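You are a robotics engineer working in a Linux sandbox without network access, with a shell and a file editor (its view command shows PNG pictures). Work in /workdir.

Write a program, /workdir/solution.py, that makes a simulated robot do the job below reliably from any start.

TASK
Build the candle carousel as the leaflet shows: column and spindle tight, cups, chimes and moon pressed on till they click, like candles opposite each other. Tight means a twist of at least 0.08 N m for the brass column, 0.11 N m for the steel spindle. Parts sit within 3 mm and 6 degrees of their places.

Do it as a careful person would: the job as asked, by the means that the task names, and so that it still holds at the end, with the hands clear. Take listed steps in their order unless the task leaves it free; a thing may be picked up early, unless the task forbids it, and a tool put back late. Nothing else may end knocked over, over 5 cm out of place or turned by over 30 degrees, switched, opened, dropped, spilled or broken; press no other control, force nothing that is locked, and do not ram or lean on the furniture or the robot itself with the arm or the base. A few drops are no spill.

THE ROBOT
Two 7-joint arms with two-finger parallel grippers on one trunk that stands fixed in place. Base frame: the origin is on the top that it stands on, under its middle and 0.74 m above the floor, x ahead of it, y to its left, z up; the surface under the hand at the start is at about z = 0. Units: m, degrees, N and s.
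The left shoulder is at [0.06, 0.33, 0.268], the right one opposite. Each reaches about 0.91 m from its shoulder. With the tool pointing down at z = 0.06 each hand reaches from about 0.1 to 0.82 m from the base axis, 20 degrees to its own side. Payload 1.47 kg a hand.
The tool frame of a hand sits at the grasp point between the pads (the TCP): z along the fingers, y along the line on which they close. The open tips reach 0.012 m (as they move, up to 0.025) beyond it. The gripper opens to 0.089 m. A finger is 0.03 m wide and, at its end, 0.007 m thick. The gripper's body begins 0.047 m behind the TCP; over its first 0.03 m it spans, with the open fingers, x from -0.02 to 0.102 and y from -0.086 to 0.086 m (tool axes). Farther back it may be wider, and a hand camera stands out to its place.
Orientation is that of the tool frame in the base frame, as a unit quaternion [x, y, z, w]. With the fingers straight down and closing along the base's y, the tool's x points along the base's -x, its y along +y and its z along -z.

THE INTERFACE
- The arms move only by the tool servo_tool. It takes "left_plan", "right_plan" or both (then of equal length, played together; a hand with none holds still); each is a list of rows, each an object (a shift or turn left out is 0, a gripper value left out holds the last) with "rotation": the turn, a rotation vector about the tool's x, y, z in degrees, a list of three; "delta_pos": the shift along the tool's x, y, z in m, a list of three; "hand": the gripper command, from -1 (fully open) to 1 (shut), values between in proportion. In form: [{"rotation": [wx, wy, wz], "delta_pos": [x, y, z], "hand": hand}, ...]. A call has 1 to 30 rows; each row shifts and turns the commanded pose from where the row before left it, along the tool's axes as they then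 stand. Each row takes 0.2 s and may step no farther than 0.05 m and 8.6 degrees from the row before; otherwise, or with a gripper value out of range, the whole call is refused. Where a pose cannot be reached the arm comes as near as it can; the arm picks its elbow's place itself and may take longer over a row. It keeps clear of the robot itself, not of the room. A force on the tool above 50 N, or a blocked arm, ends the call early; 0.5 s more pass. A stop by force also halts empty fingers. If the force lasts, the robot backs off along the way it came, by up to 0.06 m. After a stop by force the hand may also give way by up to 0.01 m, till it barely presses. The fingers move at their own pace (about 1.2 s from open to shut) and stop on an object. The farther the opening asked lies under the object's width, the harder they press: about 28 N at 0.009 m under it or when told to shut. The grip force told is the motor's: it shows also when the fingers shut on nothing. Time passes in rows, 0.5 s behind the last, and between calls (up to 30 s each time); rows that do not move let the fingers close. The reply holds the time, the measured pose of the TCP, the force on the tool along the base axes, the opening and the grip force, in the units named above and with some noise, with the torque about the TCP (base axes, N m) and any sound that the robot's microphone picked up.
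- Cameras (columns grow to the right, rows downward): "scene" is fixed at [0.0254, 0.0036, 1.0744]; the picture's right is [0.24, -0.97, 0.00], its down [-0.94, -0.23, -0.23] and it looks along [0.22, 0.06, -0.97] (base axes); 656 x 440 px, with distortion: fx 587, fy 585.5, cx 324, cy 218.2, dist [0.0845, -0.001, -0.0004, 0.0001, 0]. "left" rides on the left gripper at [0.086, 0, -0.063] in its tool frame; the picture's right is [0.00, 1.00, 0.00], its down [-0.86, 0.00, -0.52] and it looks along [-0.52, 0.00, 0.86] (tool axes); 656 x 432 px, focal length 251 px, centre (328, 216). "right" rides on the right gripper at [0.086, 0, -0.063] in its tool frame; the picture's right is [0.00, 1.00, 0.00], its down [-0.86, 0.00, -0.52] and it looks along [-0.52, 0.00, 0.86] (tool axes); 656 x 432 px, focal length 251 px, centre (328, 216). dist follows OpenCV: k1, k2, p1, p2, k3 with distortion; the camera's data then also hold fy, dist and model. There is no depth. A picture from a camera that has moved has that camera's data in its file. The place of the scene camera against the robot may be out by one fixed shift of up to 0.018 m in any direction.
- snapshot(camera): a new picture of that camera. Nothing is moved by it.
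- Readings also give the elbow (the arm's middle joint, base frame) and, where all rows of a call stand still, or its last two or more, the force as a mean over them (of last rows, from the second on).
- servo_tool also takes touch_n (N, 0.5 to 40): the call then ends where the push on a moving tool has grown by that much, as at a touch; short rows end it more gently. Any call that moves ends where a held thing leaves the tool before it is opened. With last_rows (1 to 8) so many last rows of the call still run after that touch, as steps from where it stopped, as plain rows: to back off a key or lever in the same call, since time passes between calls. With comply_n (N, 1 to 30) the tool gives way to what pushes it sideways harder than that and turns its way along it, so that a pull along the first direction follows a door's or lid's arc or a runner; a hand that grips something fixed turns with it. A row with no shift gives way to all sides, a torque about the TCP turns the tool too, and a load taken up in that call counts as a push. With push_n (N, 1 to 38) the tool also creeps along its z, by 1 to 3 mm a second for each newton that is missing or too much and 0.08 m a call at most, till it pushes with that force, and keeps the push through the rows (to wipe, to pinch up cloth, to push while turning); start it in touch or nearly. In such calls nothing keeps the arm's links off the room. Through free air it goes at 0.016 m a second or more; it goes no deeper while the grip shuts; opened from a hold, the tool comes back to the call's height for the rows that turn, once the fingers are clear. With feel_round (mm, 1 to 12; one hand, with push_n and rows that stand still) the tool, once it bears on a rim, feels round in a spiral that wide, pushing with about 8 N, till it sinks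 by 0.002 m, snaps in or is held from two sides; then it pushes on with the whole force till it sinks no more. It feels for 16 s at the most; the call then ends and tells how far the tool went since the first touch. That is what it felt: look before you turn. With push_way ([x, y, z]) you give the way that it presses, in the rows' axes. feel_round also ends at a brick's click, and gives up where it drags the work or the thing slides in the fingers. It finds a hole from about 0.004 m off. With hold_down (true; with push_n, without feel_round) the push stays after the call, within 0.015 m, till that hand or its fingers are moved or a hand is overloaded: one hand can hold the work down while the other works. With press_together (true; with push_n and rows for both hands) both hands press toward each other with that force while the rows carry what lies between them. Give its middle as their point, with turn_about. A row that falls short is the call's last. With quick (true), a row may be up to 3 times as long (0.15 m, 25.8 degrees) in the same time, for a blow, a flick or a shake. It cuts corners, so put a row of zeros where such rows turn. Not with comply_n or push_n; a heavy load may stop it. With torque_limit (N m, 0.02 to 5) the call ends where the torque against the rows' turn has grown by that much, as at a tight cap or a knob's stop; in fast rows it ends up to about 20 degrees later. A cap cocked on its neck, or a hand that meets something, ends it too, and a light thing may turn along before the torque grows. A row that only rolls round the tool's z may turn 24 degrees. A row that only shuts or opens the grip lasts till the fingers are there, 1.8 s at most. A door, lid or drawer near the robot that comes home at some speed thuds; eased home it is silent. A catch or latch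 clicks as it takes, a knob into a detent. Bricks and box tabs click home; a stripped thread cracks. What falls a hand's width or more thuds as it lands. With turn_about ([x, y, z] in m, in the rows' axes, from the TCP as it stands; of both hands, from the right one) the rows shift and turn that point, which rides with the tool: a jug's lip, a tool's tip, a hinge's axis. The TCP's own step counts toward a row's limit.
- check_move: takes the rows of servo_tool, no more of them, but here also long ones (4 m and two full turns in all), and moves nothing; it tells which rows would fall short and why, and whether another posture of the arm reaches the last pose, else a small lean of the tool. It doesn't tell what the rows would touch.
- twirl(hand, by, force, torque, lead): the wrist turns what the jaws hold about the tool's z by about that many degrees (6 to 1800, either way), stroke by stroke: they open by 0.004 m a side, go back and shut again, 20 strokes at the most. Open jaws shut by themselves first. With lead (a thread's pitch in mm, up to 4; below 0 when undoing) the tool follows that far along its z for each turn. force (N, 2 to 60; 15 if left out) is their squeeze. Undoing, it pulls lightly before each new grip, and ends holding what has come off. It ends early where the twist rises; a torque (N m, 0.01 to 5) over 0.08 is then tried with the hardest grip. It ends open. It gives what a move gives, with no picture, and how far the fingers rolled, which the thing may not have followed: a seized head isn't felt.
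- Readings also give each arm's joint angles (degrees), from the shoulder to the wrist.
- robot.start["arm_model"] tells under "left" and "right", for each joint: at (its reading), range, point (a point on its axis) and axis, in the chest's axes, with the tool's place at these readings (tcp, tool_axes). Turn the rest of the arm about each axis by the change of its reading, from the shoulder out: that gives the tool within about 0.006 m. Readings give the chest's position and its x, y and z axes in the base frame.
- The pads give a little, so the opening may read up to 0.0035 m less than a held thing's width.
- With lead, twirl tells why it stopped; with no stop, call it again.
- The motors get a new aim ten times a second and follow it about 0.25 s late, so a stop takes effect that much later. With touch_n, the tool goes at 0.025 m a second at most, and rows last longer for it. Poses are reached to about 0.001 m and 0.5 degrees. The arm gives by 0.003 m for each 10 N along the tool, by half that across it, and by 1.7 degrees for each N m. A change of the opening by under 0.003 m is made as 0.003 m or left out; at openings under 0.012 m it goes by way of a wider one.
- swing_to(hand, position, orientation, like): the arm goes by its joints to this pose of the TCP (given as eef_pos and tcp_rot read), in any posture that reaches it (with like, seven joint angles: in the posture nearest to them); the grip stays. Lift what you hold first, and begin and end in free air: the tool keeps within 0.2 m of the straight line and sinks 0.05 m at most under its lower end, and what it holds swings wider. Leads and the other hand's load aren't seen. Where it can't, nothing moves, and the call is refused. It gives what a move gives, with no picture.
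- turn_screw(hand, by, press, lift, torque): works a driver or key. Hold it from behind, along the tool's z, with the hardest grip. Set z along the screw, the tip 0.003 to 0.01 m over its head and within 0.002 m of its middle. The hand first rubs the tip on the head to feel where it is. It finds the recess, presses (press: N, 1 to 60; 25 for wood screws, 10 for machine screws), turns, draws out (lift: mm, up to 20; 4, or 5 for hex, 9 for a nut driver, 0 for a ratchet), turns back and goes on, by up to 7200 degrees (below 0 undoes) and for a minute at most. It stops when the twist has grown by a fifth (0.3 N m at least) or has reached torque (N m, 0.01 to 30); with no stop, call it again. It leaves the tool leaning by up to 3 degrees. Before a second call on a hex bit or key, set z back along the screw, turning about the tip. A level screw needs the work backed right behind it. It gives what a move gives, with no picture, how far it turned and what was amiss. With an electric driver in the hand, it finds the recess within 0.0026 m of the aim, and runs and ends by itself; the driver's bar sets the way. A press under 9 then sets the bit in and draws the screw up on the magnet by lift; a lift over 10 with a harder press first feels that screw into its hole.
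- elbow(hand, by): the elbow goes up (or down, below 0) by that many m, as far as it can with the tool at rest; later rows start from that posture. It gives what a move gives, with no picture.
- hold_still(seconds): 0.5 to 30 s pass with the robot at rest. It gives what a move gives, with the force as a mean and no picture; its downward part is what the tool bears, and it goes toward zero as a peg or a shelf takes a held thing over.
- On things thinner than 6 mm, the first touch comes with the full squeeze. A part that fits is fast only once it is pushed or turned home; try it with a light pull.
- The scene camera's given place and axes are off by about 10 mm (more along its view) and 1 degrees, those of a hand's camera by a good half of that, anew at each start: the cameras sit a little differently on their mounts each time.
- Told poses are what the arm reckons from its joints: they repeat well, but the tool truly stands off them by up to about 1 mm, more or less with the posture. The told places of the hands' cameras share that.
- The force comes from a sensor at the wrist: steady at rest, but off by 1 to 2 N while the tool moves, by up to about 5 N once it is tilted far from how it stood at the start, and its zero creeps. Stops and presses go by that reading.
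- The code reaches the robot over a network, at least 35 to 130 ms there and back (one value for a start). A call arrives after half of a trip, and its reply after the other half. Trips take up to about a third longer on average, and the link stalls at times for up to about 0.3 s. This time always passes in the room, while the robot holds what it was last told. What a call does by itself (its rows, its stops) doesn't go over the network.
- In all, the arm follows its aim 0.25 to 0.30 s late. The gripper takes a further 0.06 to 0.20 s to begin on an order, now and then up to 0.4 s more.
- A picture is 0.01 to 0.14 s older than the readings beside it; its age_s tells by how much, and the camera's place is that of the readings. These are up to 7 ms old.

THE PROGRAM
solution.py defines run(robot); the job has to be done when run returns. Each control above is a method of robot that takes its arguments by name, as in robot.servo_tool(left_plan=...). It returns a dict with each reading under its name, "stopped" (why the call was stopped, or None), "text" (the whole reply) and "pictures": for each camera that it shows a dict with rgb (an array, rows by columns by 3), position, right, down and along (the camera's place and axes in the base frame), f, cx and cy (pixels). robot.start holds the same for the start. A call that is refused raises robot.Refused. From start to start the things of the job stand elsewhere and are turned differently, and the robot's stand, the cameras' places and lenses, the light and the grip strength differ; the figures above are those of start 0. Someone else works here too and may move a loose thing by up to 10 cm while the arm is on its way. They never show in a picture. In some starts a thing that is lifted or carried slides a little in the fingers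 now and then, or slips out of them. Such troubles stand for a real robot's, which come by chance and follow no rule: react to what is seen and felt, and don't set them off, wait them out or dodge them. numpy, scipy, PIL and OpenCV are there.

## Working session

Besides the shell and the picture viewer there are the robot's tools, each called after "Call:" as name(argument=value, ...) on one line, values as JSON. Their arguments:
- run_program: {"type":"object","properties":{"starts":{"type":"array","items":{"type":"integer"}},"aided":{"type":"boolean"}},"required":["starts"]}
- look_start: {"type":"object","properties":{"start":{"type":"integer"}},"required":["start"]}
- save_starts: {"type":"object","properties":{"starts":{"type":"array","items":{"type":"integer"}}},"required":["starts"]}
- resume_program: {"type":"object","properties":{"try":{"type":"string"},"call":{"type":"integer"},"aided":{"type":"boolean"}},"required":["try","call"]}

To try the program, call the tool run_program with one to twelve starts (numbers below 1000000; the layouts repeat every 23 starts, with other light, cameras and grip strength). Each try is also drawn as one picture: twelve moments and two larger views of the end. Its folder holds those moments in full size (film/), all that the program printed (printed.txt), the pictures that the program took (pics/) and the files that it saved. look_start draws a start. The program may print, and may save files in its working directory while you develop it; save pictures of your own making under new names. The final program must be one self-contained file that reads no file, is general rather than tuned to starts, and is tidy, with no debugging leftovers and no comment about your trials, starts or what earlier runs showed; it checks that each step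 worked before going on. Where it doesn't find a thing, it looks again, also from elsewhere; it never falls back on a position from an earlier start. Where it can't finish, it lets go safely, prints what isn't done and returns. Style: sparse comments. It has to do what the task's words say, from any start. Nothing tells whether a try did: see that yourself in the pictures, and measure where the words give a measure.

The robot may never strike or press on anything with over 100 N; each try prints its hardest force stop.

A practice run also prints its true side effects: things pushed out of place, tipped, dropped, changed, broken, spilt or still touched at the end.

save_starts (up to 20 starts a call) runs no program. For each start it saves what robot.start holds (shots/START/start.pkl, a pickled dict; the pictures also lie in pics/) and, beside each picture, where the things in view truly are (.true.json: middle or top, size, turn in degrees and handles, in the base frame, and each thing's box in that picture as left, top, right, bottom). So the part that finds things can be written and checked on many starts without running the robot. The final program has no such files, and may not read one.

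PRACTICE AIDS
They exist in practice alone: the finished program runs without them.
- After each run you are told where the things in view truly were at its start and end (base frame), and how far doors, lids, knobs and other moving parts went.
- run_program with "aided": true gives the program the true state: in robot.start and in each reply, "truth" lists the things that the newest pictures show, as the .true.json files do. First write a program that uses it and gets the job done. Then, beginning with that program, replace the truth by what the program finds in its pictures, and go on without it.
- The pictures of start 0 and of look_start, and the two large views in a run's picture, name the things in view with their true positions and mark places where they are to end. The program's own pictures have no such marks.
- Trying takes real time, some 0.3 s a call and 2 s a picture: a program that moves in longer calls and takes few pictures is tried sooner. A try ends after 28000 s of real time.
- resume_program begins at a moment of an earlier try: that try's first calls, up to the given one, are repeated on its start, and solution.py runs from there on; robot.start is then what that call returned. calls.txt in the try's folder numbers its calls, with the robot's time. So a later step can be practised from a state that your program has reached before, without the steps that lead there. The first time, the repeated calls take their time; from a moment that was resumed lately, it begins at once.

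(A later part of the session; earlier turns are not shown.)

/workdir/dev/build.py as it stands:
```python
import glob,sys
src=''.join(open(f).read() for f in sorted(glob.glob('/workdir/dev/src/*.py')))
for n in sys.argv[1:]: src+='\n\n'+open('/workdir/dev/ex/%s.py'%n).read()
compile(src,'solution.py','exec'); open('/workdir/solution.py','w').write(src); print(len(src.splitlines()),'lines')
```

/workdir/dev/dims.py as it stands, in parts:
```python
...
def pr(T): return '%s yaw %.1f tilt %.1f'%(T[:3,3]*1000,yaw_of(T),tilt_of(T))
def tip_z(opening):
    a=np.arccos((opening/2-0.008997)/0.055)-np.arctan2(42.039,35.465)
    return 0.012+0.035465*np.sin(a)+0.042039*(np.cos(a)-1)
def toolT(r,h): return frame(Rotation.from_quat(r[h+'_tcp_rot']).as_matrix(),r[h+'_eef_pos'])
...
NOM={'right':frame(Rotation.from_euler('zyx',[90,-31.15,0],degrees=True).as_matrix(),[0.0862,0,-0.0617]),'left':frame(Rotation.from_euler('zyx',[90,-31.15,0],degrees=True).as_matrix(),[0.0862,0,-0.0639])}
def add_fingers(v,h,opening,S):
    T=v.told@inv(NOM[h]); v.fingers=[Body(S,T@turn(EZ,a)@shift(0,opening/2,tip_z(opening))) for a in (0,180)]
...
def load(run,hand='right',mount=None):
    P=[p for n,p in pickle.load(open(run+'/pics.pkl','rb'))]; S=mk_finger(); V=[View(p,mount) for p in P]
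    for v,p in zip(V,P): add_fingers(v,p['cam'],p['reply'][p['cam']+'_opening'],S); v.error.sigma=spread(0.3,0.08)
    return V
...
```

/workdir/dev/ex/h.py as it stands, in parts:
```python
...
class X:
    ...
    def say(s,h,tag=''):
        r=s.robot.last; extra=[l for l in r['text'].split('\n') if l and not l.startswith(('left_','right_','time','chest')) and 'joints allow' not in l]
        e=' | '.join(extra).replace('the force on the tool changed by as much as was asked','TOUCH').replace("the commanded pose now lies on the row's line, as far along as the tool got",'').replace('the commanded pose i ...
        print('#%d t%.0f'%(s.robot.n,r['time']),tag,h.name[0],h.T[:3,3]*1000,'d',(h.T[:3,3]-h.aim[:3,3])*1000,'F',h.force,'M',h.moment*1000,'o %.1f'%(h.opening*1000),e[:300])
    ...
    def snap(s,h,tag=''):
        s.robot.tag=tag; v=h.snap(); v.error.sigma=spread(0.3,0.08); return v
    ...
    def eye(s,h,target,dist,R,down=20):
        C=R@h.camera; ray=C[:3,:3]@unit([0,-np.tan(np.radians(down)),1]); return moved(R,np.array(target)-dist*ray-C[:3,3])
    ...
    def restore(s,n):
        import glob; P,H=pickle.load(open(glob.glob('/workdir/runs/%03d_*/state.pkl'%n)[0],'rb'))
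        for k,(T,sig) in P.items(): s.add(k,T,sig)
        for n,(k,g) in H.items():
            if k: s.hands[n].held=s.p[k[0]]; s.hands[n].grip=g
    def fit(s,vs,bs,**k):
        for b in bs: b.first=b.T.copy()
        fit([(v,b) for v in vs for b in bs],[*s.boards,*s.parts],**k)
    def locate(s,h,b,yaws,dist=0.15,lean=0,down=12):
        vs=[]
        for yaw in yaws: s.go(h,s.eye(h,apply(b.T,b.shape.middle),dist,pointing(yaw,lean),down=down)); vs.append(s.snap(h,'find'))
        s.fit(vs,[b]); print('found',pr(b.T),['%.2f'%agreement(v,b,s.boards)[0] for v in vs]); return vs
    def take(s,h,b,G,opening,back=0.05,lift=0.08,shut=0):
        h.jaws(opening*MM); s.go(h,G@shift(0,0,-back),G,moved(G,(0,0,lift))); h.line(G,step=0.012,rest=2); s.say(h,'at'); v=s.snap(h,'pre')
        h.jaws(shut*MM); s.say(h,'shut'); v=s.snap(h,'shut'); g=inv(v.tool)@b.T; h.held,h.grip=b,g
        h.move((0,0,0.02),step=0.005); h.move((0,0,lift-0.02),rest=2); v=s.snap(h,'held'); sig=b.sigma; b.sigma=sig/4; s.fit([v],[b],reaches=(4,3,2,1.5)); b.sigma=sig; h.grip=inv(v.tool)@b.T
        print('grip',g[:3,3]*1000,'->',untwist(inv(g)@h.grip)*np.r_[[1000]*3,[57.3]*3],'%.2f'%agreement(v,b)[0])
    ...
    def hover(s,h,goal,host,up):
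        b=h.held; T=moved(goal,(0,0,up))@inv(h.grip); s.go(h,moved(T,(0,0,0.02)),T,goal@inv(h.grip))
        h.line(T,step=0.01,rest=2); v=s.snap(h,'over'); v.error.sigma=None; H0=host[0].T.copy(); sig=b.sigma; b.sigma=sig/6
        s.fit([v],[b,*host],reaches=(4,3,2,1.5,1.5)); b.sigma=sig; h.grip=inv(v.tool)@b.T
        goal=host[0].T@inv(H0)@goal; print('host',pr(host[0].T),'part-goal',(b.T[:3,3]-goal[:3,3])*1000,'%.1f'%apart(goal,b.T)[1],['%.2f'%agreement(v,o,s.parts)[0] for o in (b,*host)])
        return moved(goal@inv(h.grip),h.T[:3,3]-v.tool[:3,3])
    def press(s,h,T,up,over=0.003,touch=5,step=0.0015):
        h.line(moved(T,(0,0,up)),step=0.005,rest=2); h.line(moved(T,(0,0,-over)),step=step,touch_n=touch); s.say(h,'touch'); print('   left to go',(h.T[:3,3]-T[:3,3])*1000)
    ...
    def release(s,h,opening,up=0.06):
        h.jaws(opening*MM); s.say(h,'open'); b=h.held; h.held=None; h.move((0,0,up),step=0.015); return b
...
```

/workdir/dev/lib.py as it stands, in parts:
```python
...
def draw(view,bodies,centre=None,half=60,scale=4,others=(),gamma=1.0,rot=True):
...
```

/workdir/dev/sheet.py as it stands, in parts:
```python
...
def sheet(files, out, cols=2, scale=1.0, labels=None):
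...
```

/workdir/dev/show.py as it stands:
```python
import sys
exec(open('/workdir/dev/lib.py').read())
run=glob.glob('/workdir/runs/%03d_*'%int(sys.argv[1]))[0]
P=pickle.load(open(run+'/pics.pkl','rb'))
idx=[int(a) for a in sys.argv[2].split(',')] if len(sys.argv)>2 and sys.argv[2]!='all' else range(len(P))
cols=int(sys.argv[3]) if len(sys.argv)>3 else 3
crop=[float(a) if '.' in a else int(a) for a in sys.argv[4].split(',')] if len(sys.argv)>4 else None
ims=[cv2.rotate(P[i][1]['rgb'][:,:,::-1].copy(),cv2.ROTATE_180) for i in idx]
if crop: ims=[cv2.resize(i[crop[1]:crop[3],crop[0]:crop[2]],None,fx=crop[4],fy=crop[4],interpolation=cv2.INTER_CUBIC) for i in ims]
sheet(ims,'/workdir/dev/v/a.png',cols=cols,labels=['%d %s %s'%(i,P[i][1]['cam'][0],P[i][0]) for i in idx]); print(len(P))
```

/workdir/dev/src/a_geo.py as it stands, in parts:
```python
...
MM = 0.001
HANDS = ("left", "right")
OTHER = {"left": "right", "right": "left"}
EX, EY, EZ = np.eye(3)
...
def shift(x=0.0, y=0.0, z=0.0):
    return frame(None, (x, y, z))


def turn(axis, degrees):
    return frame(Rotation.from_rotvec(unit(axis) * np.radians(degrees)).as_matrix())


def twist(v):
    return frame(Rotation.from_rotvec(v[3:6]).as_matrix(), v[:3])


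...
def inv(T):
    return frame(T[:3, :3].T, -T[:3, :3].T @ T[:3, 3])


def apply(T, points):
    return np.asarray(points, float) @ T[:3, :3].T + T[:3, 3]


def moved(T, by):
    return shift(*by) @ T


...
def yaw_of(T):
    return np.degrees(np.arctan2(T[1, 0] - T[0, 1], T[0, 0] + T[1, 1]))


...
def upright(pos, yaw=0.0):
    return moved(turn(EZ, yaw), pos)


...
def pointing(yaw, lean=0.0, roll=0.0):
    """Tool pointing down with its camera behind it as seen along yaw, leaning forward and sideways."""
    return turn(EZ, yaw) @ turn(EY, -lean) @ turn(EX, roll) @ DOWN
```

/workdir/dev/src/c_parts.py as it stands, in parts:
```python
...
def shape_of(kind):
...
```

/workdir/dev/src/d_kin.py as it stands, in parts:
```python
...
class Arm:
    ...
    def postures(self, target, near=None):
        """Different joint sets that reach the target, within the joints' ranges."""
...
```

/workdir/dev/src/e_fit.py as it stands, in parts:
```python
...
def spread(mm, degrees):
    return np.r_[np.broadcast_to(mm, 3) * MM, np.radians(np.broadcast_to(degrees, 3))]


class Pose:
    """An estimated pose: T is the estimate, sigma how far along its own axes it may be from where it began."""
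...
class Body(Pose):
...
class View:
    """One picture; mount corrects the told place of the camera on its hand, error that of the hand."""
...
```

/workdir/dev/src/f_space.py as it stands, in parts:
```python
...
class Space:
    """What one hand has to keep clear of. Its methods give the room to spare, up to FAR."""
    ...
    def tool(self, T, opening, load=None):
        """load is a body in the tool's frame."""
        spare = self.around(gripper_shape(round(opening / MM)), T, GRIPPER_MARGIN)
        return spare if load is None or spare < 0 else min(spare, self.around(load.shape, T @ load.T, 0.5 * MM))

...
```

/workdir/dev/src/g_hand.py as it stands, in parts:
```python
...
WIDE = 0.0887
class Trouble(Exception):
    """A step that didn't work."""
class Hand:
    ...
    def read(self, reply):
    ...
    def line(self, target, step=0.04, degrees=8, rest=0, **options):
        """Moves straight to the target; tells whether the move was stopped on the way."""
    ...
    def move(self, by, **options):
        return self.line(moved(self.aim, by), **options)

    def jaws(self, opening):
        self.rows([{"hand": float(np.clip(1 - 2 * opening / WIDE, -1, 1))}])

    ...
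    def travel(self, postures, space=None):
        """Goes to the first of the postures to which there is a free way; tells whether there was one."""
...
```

View /workdir/dev/v/a.png

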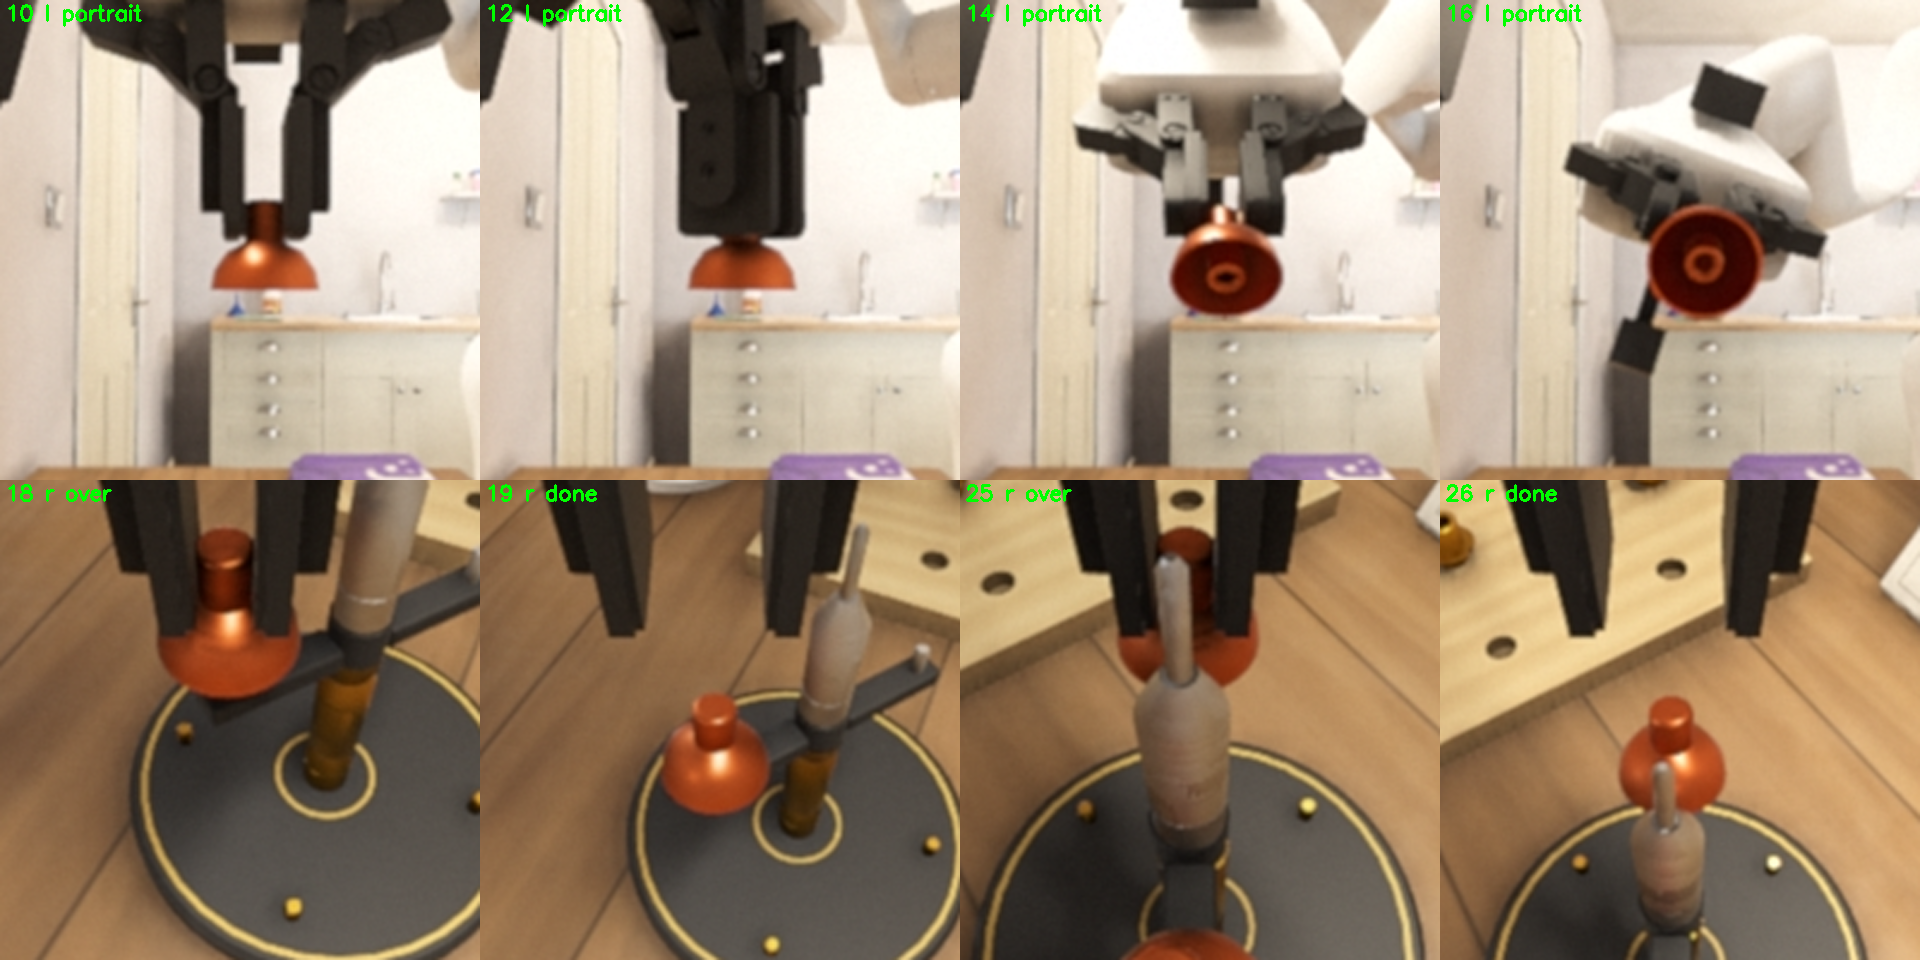

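```bash
cd /workdir && cat >> dev/dims.py <<'E'
MOUNT={'right':twist(np.r_[-4.09,-2.4,-8.64,0.42,8.84,-1.61]*MM),'left':twist(np.r_[6.25,-0.44,4.59,6.4,7.9,2.3]*MM)}
MT={h:Pose(MOUNT[h]) for h in HANDS}
def views(n,err=(0.3,0.08)):
    P=[p for _,p in pickle.load(open(glob.glob('/workdir/runs/%03d_*/pics.pkl'%n)[0],'rb'))]; V=[]
    for p in P:
        h=p['cam']; v=View(p,MT[h]); v.p=p; add_fingers(v,h,p['reply'][h+'_opening'],shape_of('finger')); v.tool=v.told@inv(NOM[h]); v.error.sigma=spread(*err) if err else None
        o=OTHER[h]; To=toolT(p['reply'],o); op=p['reply'][o+'_opening']
        v.other=[Body(shape_of('finger'),To@turn(EZ,a)@shift(0,op/2,tip_z(op))) for a in (0,180)]; V.append(v)
    return V
def state(n): return {k:Body(shape_of(k.rstrip('0123456789')),T,s) for k,(T,s) in pickle.load(open(glob.glob('/workdir/runs/%03d_*/state.pkl'%n)[0],'rb'))[0].items()}
E
cat > /tmp/a.py <<'E'
exec(open('/workdir/dev/dims.py').read())
V=views(15); S=state(15); base,col,bar,sp=[S[k] for k in('base','column','bar','spindle')]
sp.T=base.T@shift(0,0,0.104); sp.first=sp.T.copy()
cs=[Body(shape_of('chime'),bar.T@shift(s*0.041,0,0.009),spread(3,(4,4,0.01))) for s in(-1,1)]
vs=[V[19],V[26],V[25]]; all_=[base,col,bar,sp]+cs
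fit([(v,b) for v in vs for b in all_ if not (b is cs[1] and v is not V[26])],reaches=(5,4,3,2,1.5,1.5))
for b in all_: print(pr(inv(base.T)@b.T))
sheet([draw(v,all_,centre=(328,190),half=(110,150),scale=3) for v in vs],'dev/v/a.png',cols=3)
E
python3 /tmp/a.py
```

```text
[0. 0. 0.] yaw 0.0 tilt 0.0
[-0.43  0.26 13.43] yaw -0.0 tilt 0.3
[-0.01  0.58 89.27] yaw 90.4 tilt 0.1
[  0.13   0.19 103.45] yaw 0.1 tilt 0.4
[  0.16 -40.94 101.8 ] yaw 90.2 tilt 4.6
[-0.28 40.75 99.97] yaw 90.2 tilt 9.6
```

View /workdir/dev/v/a.png

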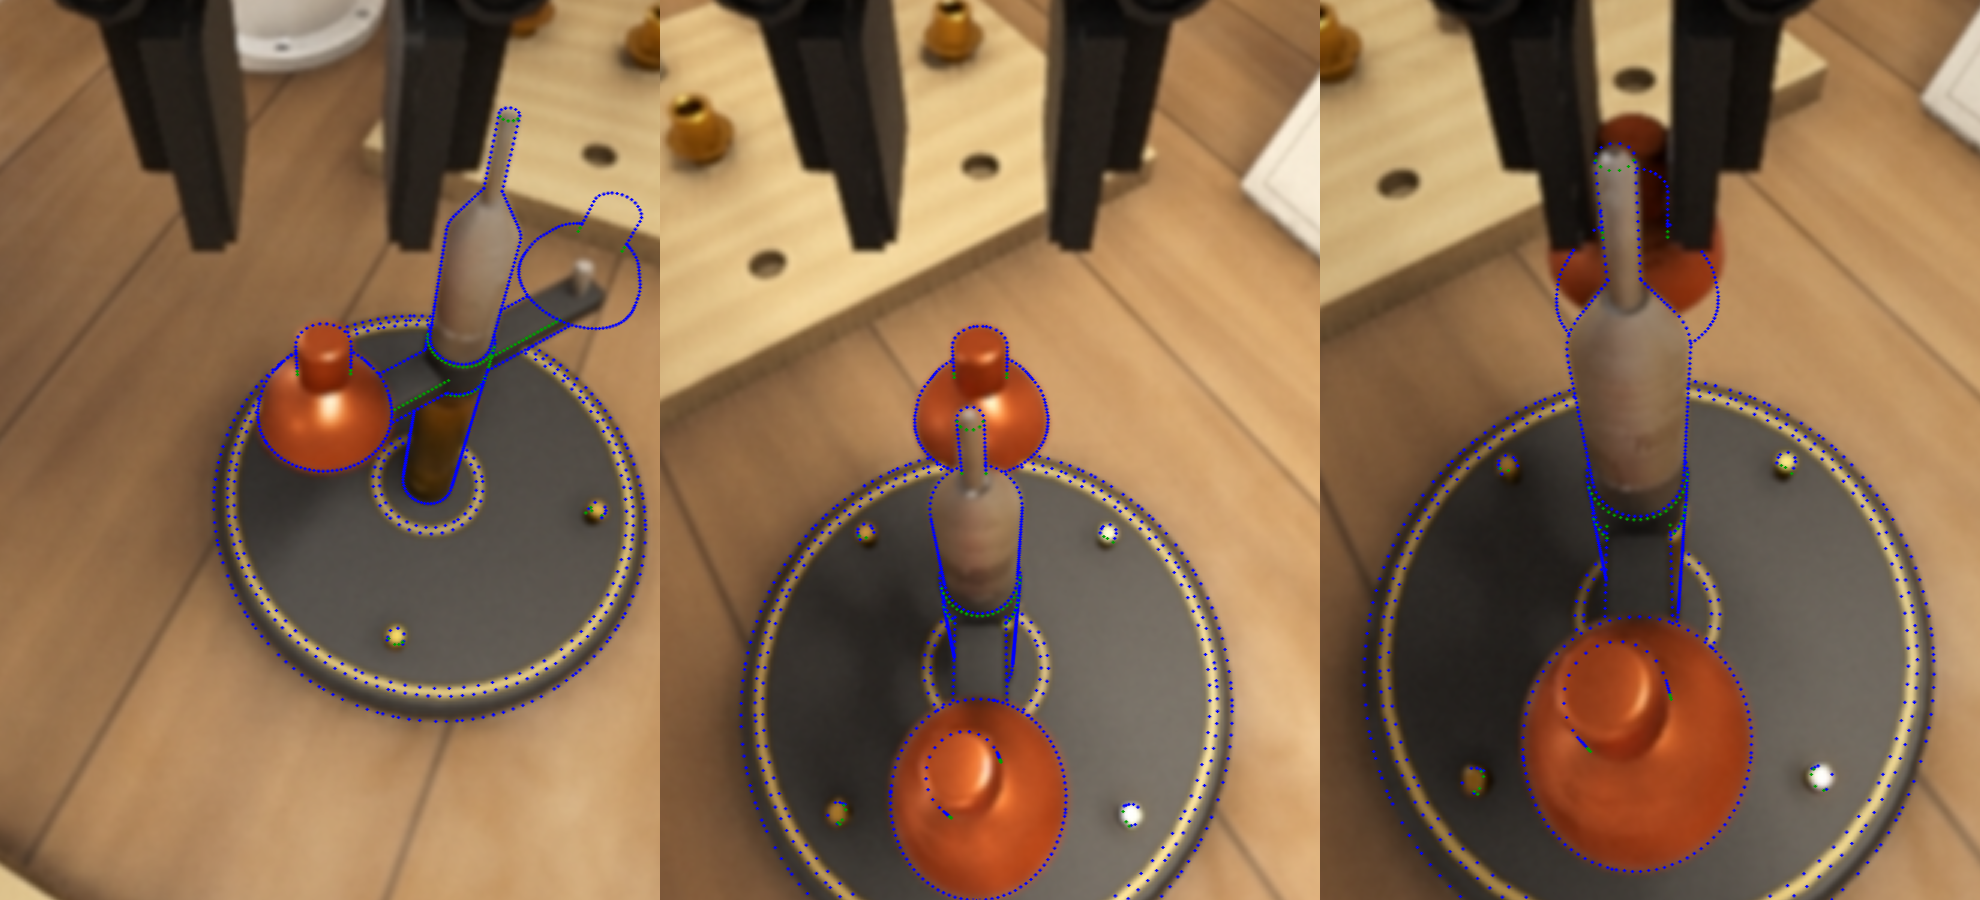

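```bash
cd /workdir && cat >> dev/ex/h.py <<'E'
def watch(x,h,at,yaws,dist=0.2,leans=(62,50,40)):
    h.jaws(WIDE)
    for d in (dist,dist+0.04,dist+0.08):
      for lean in leans:
        for yaw in yaws:
            T=x.eye(h,at,d,pointing(yaw,lean),down=15); sp=Space(h)
            if sp.tool(T,h.opening)>0.012 and h.travel(sp.postures([T],h.q),sp): print('watch',d,lean,yaw); return
    raise Trouble('no watch')
def shove(x,h,T,most=38,step=0.0012,snap=None,n=16):
    """down along -z, holding the measured place sideways"""
    f0=h.force.copy()
    for i in range(n):
        e=T[:3,3]-h.T[:3,3]; f=h.force-f0; e=0.7*e+f*0.05*MM; e[2]=-step
        h.move(e,rest=2); print('   z %.1f'%((h.T[2,3]-T[2,3])*1000),'xy',(h.T[:2,3]-T[:2,3])*1000,'F',h.force-f0,'M',h.moment*1000,'o %.1f'%(h.opening*1000))
        if snap is not None and i%2: x.snap(snap,'push')
        if 'sound' in x.robot.last['text'] or h.force[2]-f0[2]>most: break
E
cat > dev/ex/e1.py <<'E'
def main(x,L,R):
    x.restore(15); globals().update(x.p)
    top=apply(bar.T,(0.041,0,0.0067+0.006+0.028)); R.jaws(0)
    T=moved(pointing(50),top+(0,0,0.0255)); R.line(moved(T,(0,0,0.012)),rest=2)
    watch(x,L,top-(0,0,0.02),(-34,-50,-70)); x.snap(L,'before')
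    R.line(moved(T,(0,0,-0.006)),step=0.0015,touch_n=3); R.line(R.aim,rest=2); x.say(R,'touch'); x.snap(L,'touch')
    shove(x,R,T,snap=L)
    R.move((0,0,0.03),step=0.01); x.snap(L,'after')
E
python3 dev/build.py h e1
```

```text
945 lines
```

Call:
resume_program(try="015_start0", call=309, aided=true)

```text
start 0: the program ran to its end; ended at 509 s after 45 calls; force stops 0; side effects: none; picture: runs/016_start0/film.png
truly, at the start (base frame, m): carousel base middle [0.259, 0.071, 0.013], turned -34.0 degrees; purple spell candle middle [0.205, 0.416, 0.054], turned -90.0 degrees; white spell candle middle [0.275, 0.416, 0.054], turned -90.0 degrees; purple spell candle middle [0.345, 0.416, 0.054], turned -90.0 degrees; white spell candle middle [0.415, 0.416, 0.054], turned -90.0 degrees; bell bar middle [0.172, -0.118, 0.028], turned 103.0 degrees; rotor hub middle [0.359, -0.094, 0.035], turned -27.0 degrees; rotor vane middle [0.071, -0.189, 0.01], turned -135.0 degrees; rotor vane middle [0.252, -0.273, 0.02], turned -90.0 degrees; rotor vane middle [0.31, -0.273, 0.02], turned -90.0 degrees; rotor vane middle [0.368, -0.273, 0.02], turned -90.0 degrees; rotor vane middle [0.468, -0.306, 0.01], turned -113.0 degrees; candle cup middle [0.205, 0.341, 0.032], turned -90.0 degrees; candle cup middle [0.275, 0.341, 0.032], turned -90.0 degrees; candle cup middle [0.345, 0.341, 0.032], turned -90.0 degrees; candle cup middle [0.415, 0.341, 0.032], turned -90.0 degrees
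truly, at the end (base frame, m): carousel base middle [0.259, 0.071, 0.013], turned -34.0 degrees; purple spell candle middle [0.205, 0.416, 0.054], turned -90.0 degrees; white spell candle middle [0.275, 0.416, 0.054], turned -90.0 degrees; purple spell candle middle [0.345, 0.416, 0.054], turned -90.0 degrees; white spell candle middle [0.415, 0.416, 0.054], turned -90.0 degrees; bell bar middle [0.259, 0.071, 0.099], turned 57.0 degrees; rotor hub middle [0.359, -0.094, 0.035], turned -27.0 degrees; rotor vane middle [0.071, -0.189, 0.01], turned -135.0 degrees; rotor vane middle [0.252, -0.273, 0.02], turned -90.0 degrees; rotor vane middle [0.31, -0.273, 0.02], turned -90.0 degrees; rotor vane middle [0.368, -0.273, 0.02], turned -90.0 degrees; rotor vane middle [0.468, -0.306, 0.01], turned -113.0 degrees; candle cup middle [0.205, 0.341, 0.032], turned -90.0 degrees; candle cup middle [0.275, 0.341, 0.032], turned -90.0 degrees; candle cup middle [0.345, 0.341, 0.032], turned -90.0 degrees; candle cup middle [0.415, 0.341, 0.032], turned -90.0 degrees
REFUSED swing_to it found no way there; nothing moved [  -8.  -18.  -52.  162. -145.  -74. -147.] [-54. -50.  22. 132. -72. -49.  -0.]
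REFUSED swing_to it found no way there; nothing moved [  -8.  -18.  -52.  162. -145.  -74. -147.] [ -30.  -34.  -16.  148. -108.  -60.  -74.]
REFUSED swing_to it found no way there; nothing moved [  -8.  -18.  -52.  162. -145.  -74. -147.] [ -18.  -26.  -35.  155. -127.  -67. -110.]
REFUSED swing_to it found no way there; nothing moved [  -8.  -18.  -52.  162. -145.  -74. -147.] [ -12.  -23.  -44.  159. -136.  -70. -129.]
REFUSED swing_to it found no way there; nothing moved [  -8.  -18.  -52.  162. -145.  -74. -147.] [ -11.  -20.  -48.  161. -140.  -72. -138.]
watch 0.2 62 -70
#18 t487 touch r [282.5 105.5 154. ] d [0. 0. 0.] F [0.06 0.13 0.57] M [-60.   0.   0.] o 0.0 
   z -1.9 xy [-0.24  0.11] F [ 0.48 -0.22  1.94] M [-60. -10.   0.] o 0.0
   z -1.9 xy [-0.24  0.21] F [-0.14 -1.62  4.61] M [-110.    0.    0.] o 0.0
   z -1.9 xy [-0.14  0.41] F [-0.46 -2.49  6.88] M [-120.   10.    0.] o 0.0
   z -2.0 xy [-0.04  0.51] F [-1.32 -2.72 10.27] M [-160.   60.  -10.] o 0.0
   z -2.0 xy [0.16 0.41] F [-1.81 -2.15 12.13] M [-120.   60.  -10.] o 0.0
   z -2.0 xy [0.06 0.31] F [-0.95 -2.18 13.74] M [-120.   30.    0.] o 0.0
   z -2.0 xy [0.06 0.41] F [-1.29 -3.2  16.06] M [-150.   60.    0.] o 0.0
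   z -2.1 xy [0.06 0.41] F [-1.71 -4.39 18.46] M [-180.   70.    0.] o 0.0
   z -2.1 xy [0.16 0.31] F [-2.13 -3.55 19.84] M [-170.   60.  -10.] o 0.0
   z -2.1 xy [0.06 0.31] F [-1.53 -4.82 23.66] M [-220.   70.   10.] o 0.0
   z -2.2 xy [0.06 0.31] F [-1.86 -4.27 25.29] M [-180.   50.    0.] o 0.0
   z -2.2 xy [0.06 0.31] F [-2.23 -5.2  27.65] M [-190.   90.    0.] o 0.0
   z -2.3 xy [0.06 0.31] F [-2.69 -6.37 30.02] M [-240.   90.    0.] o 0.0
   z -2.3 xy [-0.04  0.21] F [-1.43 -4.81 31.09] M [-200.   70.    0.] o 0.0
   z -2.3 xy [-0.04  0.21] F [-1.77 -5.75 33.36] M [-230.   90.    0.] o 0.0
   z -2.1 xy [-0.14  0.01] F [-2.49 -6.26 37.12] M [-240.   90.    0.] o 0.0
   #44 heard: snap
calls 45 wall 77 cpu 1
```

```bash
cd /workdir && python3 dev/show.py 16 0,1,3,5,7,8,9,10 4 258,190,398,330,3.4; python3 - <<'E'
import pickle
L=pickle.load(open('runs/016_start0/log.pkl','rb')); print(L[-1][3]['text'][-900:]); print([k for k in L[-1][3].keys() if 'left' not in k and 'right' not in k], L[-1][3].get('heard'))
E
```

```text
11
time: 508.6
left_eef_pos: [0.2487, 0.1987, 0.1972]
left_tcp_rot: [0.49, 0.704, -0.295, 0.421]
left_contact_force: [-0.5, 1.0, 0.5]
left_moment: [0.02, 0.03, 0.06]
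left_opening: 0.0887
left_gripper_force: 0.0
left_joint angles: [-29.6, -8.1, -14.3, 175.2, -119.7, -65.8, -166.3]
left_elbow: [0.061, 0.346, 0.5649]
right_eef_pos: [0.2812, 0.1006, 0.1652]
right_tcp_rot: [-0.422, 0.907, 0.001, -0.001]
right_contact_force: [0.0, 0.1, -0.1]
right_moment: [-0.03, -0.01, -0.01]
right_opening: 0.0
right_gripper_force: 22.8
right_joint angles: [-1.4, 16.6, 68.0, 119.2, -18.4, 55.7, -153.6]
right_elbow: [0.1641, -0.2841, 0.543]
right joints allow a turn about the tool's z of: [340.0, -50.0]
chest position: [-0.0001, -0.0002, 0.2679]
chest axes: [[1.0, 0.0, 0.0], [0.0, 1.0, 0.0], [0.0, 0.0, 1.0]]
heard: snap
['stopped', 'text', 'time', 'chest position', 'chest axes', 'heard', 'truth'] snap
```

View /workdir/dev/v/a.png

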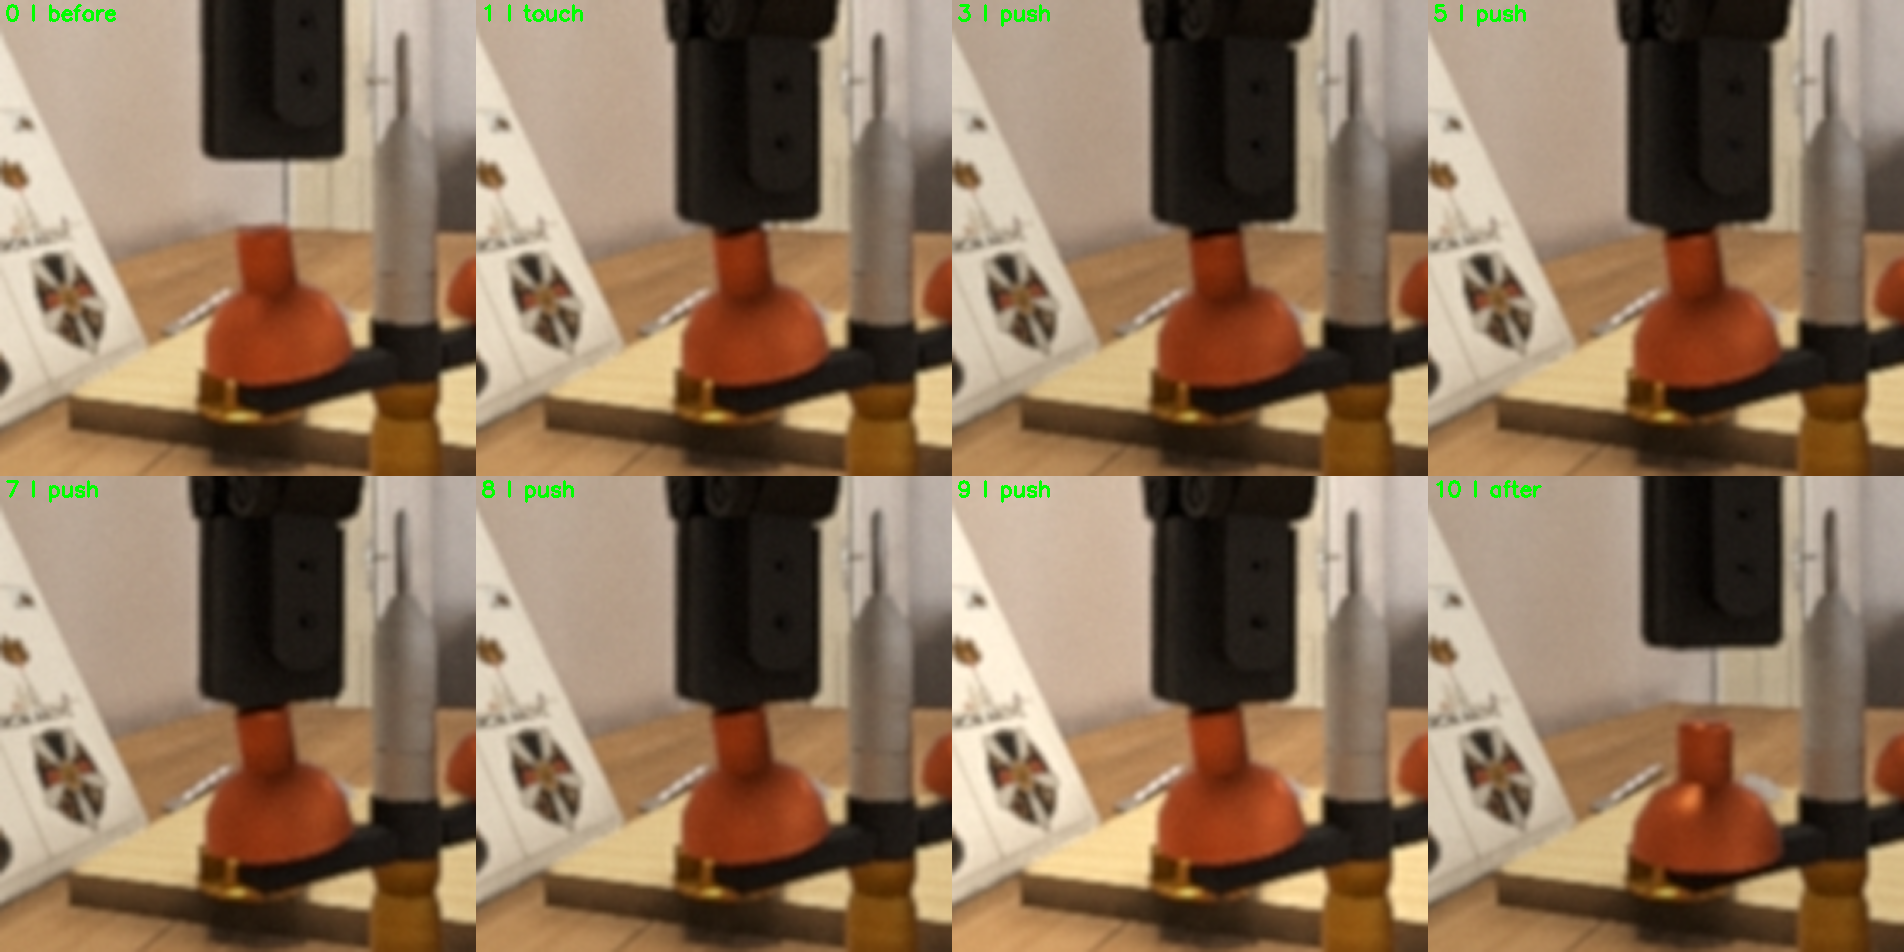

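```bash
cd /workdir && python3 - <<'E'
s=open('dev/ex/h.py').read()
s=s.replace("if 'sound' in x.robot.last['text'] or h.force","if x.robot.last.get('heard') or h.force")
s=s.replace("h.move(e,rest=2); print('   z","h.move(e,rest=2); x.robot.log[-1][3]['aim']=h.aim; print('   z")
open('dev/ex/h.py','w').write(s)
E
cat >> dev/ex/h.py <<'E'
def brief(x):
    import builtins; old=builtins.print
def pull(x,h):
    h.line(h.T,rest=2); x.say(h,'relax'); f=h.force[2]; z=h.T[2,3]; h.move((0,0,0.002),step=0.001,rest=2); print('   pull dz %.1f dF %.1f'%((h.T[2,3]-z)*1000,h.force[2]-f)); h.move((0,0,-0.002))
E
cat > dev/ex/e1.py <<'E'
def main(x,L,R):
    x.restore(15); globals().update(x.p); R.held=chime0; R.grip=shift(0,0,0.042)@turn(EX,180); chime1.T=upright((0.290,-0.179,0.018))
    R.line(R.aim,rest=2); shove(x,R,R.T); pull(x,R)
    x.release(R,24); x.snap(R,'done'); chime0.T=bar.T@shift(-0.041,0,0.0067)
    c=chime1; x.locate(R,c,(0,60),dist=0.15)
    x.take(R,c,moved(pointing(130),np.r_[c.T[:2,3],0.018+0.016+0.0245]),30,lift=0.1)
    goal=upright(apply(bar.T,(0.041,0,0.0067)),yaw_of(c.T)+15)
    T=x.hover(R,goal,[bar,column,base,spindle],0.02); x.press(R,T,0.013); R.line(R.aim,rest=2); shove(x,R,T); pull(x,R)
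    x.release(R,24); x.snap(R,'done'); chime1.T=bar.T@shift(0.041,0,0.0067)
E
python3 dev/build.py h e1; sed -n '271p' runs/015_start0/calls.txt; cat runs/015_start0/calls.txt | awk '$1>=269 && $1<=272'
```

```text
950 lines
271 401.6 s servo_tool
269 398.2 s snapshot
270 399.7 s servo_tool
271 401.6 s servo_tool
272 403.4 s servo_tool
```

Call:
resume_program(try="015_start0", call=271, aided=true)

```text
start 0: the program ran to its end; ended at 485 s after 62 calls; force stops 0; side effects: none; picture: runs/017_start0/film.png
truly, at the start (base frame, m): carousel base middle [0.259, 0.071, 0.013], turned -34.0 degrees; purple spell candle middle [0.205, 0.416, 0.054], turned -90.0 degrees; white spell candle middle [0.275, 0.416, 0.054], turned -90.0 degrees; purple spell candle middle [0.345, 0.416, 0.054], turned -90.0 degrees; white spell candle middle [0.415, 0.416, 0.054], turned -90.0 degrees; bell bar middle [0.172, -0.118, 0.028], turned 103.0 degrees; rotor hub middle [0.359, -0.094, 0.035], turned -27.0 degrees; rotor vane middle [0.071, -0.189, 0.01], turned -135.0 degrees; rotor vane middle [0.252, -0.273, 0.02], turned -90.0 degrees; rotor vane middle [0.31, -0.273, 0.02], turned -90.0 degrees; rotor vane middle [0.368, -0.273, 0.02], turned -90.0 degrees; rotor vane middle [0.468, -0.306, 0.01], turned -113.0 degrees; candle cup middle [0.205, 0.341, 0.032], turned -90.0 degrees; candle cup middle [0.275, 0.341, 0.032], turned -90.0 degrees; candle cup middle [0.345, 0.341, 0.032], turned -90.0 degrees; candle cup middle [0.415, 0.341, 0.032], turned -90.0 degrees
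truly, at the end (base frame, m): carousel base middle [0.259, 0.071, 0.013], turned -34.0 degrees; purple spell candle middle [0.205, 0.416, 0.054], turned -90.0 degrees; white spell candle middle [0.275, 0.416, 0.054], turned -90.0 degrees; purple spell candle middle [0.345, 0.416, 0.054], turned -90.0 degrees; white spell candle middle [0.415, 0.416, 0.054], turned -90.0 degrees; bell bar middle [0.259, 0.071, 0.099], turned 56.0 degrees; rotor hub middle [0.359, -0.094, 0.035], turned -27.0 degrees; rotor vane middle [0.071, -0.189, 0.01], turned -135.0 degrees; rotor vane middle [0.252, -0.273, 0.02], turned -90.0 degrees; rotor vane middle [0.31, -0.273, 0.02], turned -90.0 degrees; rotor vane middle [0.468, -0.306, 0.01], turned -113.0 degrees; candle cup middle [0.205, 0.341, 0.032], turned -90.0 degrees; candle cup middle [0.275, 0.341, 0.032], turned -90.0 degrees; candle cup middle [0.345, 0.341, 0.032], turned -90.0 degrees; candle cup middle [0.415, 0.341, 0.032], turned -90.0 degrees; brass column middle [0.259, 0.071, 0.064], turned -150.0 degrees
0.2  0.5] F [-4.34 -3.05 18.14] M [-140.  150.    0.] o 12.8
   #14 heard: snap
   z -7.0 xy [-0.4  0.2] F [-2.23 -1.03 14.02] M [-30.  70.   0.] o 12.8
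#15 t420 relax r [236.2  37.  138.3] d [-0.01 -0.17 -0.29] F [-4.32 -3.68 18.58] M [-80. 150.  10.] o 12.8 
   pull dz 0.0 dF -3.9
#18 t424 open r [236.2  37.  138.2] d [-0.01 -0.17 -0.39] F [-0.06  0.11  0.43] M [-20.   0.   0.] o 23.5 
found [ 290.31 -179.29   17.19] yaw 0.0 tilt 1.8 ['0.81', '0.87']
#27 t443 at r [ 290.1 -179.6   58.6] d [-0.21 -0.31  0.1 ] F [0.39 0.16 0.03] M [-20.  30.   0.] o 29.6 
#29 t444 shut r [ 290.1 -179.6   58.6] d [-0.21 -0.31  0.1 ] F [0.3  0.16 0.28] M [-30.  40.   0.] o 12.8 
grip [-0.61 -0.49 41.2 ] -> [-0.23 -0.33 -0.33  0.45 -0.47  0.  ] 0.89
host [259.85  70.95  89.11] yaw 55.8 tilt 0.1 part-goal [-0.56  0.07 20.35] 0.6 ['0.79', '0.66', '0.73', '0.86', '0.66']
#39 t457 touch r [283.7 104.5 147.1] d [0. 0. 0.] F [ 0.  -0.1  0.3] M [-20.  20. -10.] o 12.8 stopped in row 6 (right hand): TOUCH; 
   left to go [-0.07 -0.05  9.05]
   z 8.9 xy [-0.07  0.05] F [-0.29 -0.6   2.17] M [-60.  20. -10.] o 12.8
   z 8.9 xy [-0.07  0.05] F [-0.62 -1.24  4.52] M [-80.  50.  10.] o 12.8
   z 8.9 xy [0.03 0.15] F [-1.06 -2.18  6.44] M [-100.   80.    0.] o 12.8
   z 8.8 xy [0.03 0.15] F [-1.46 -2.99  8.26] M [-160.  110.    0.] o 12.8
   z 6.2 xy [-0.07 -0.25] F [-1.4  -0.89  4.83] M [-80.  60.   0.] o 12.8
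   z 5.3 xy [-0.27 -0.05] F [-1.52 -2.77  7.15] M [-150.  100.    0.] o 12.8
   z 5.0 xy [-0.17 -0.15] F [-2.11 -2.38  8.54] M [-140.  110.    0.] o 12.8
   z 5.0 xy [-0.17 -0.15] F [-2.55 -3.06 10.64] M [-190.  160.    0.] o 12.8
   z 4.9 xy [-0.17 -0.05] F [-2.97 -3.9  12.85] M [-250.  180.    0.] o 12.8
   z 4.8 xy [-0.07 -0.05] F [-3.35 -4.62 14.72] M [-300.  230.   10.] o 12.8
   z 4.7 xy [ 0.03 -0.05] F [-3.7  -5.34 16.54] M [-380.  270.    0.] o 12.8
   z 4.6 xy [0.13 0.05] F [-4.03 -5.99 18.27] M [-430.  300.   10.] o 12.8
   z 4.6 xy [0.03 0.05] F [-2.85 -5.96 19.69] M [-480.  330.   40.] o 12.8
   z 4.6 xy [0.13 0.05] F [-3.11 -4.57 20.78] M [-540.  370.    0.] o 12.8
   z 4.6 xy [0.13 0.05] F [-3.58 -5.43 22.63] M [-540.  390.   10.] o 12.8
   z 4.6 xy [0.13 0.05] F [-2.67 -5.96 25.37] M [-640.  430.   30.] o 12.8
#57 t479 relax r [283.9 104.6 142.7] d [-0.04 -0.02  0.  ] F [-2.77 -3.81 19.25] M [-500.  380.    0.] o 12.8 
   pull dz 0.0 dF -3.0
#60 t483 open r [284.2 105.2 143.9] d [0.26 0.58 1.2 ] F [1.06 1.43 1.58] M [-170.  120.  -10.] o 23.2 
calls 62 wall 114 cpu 1
```

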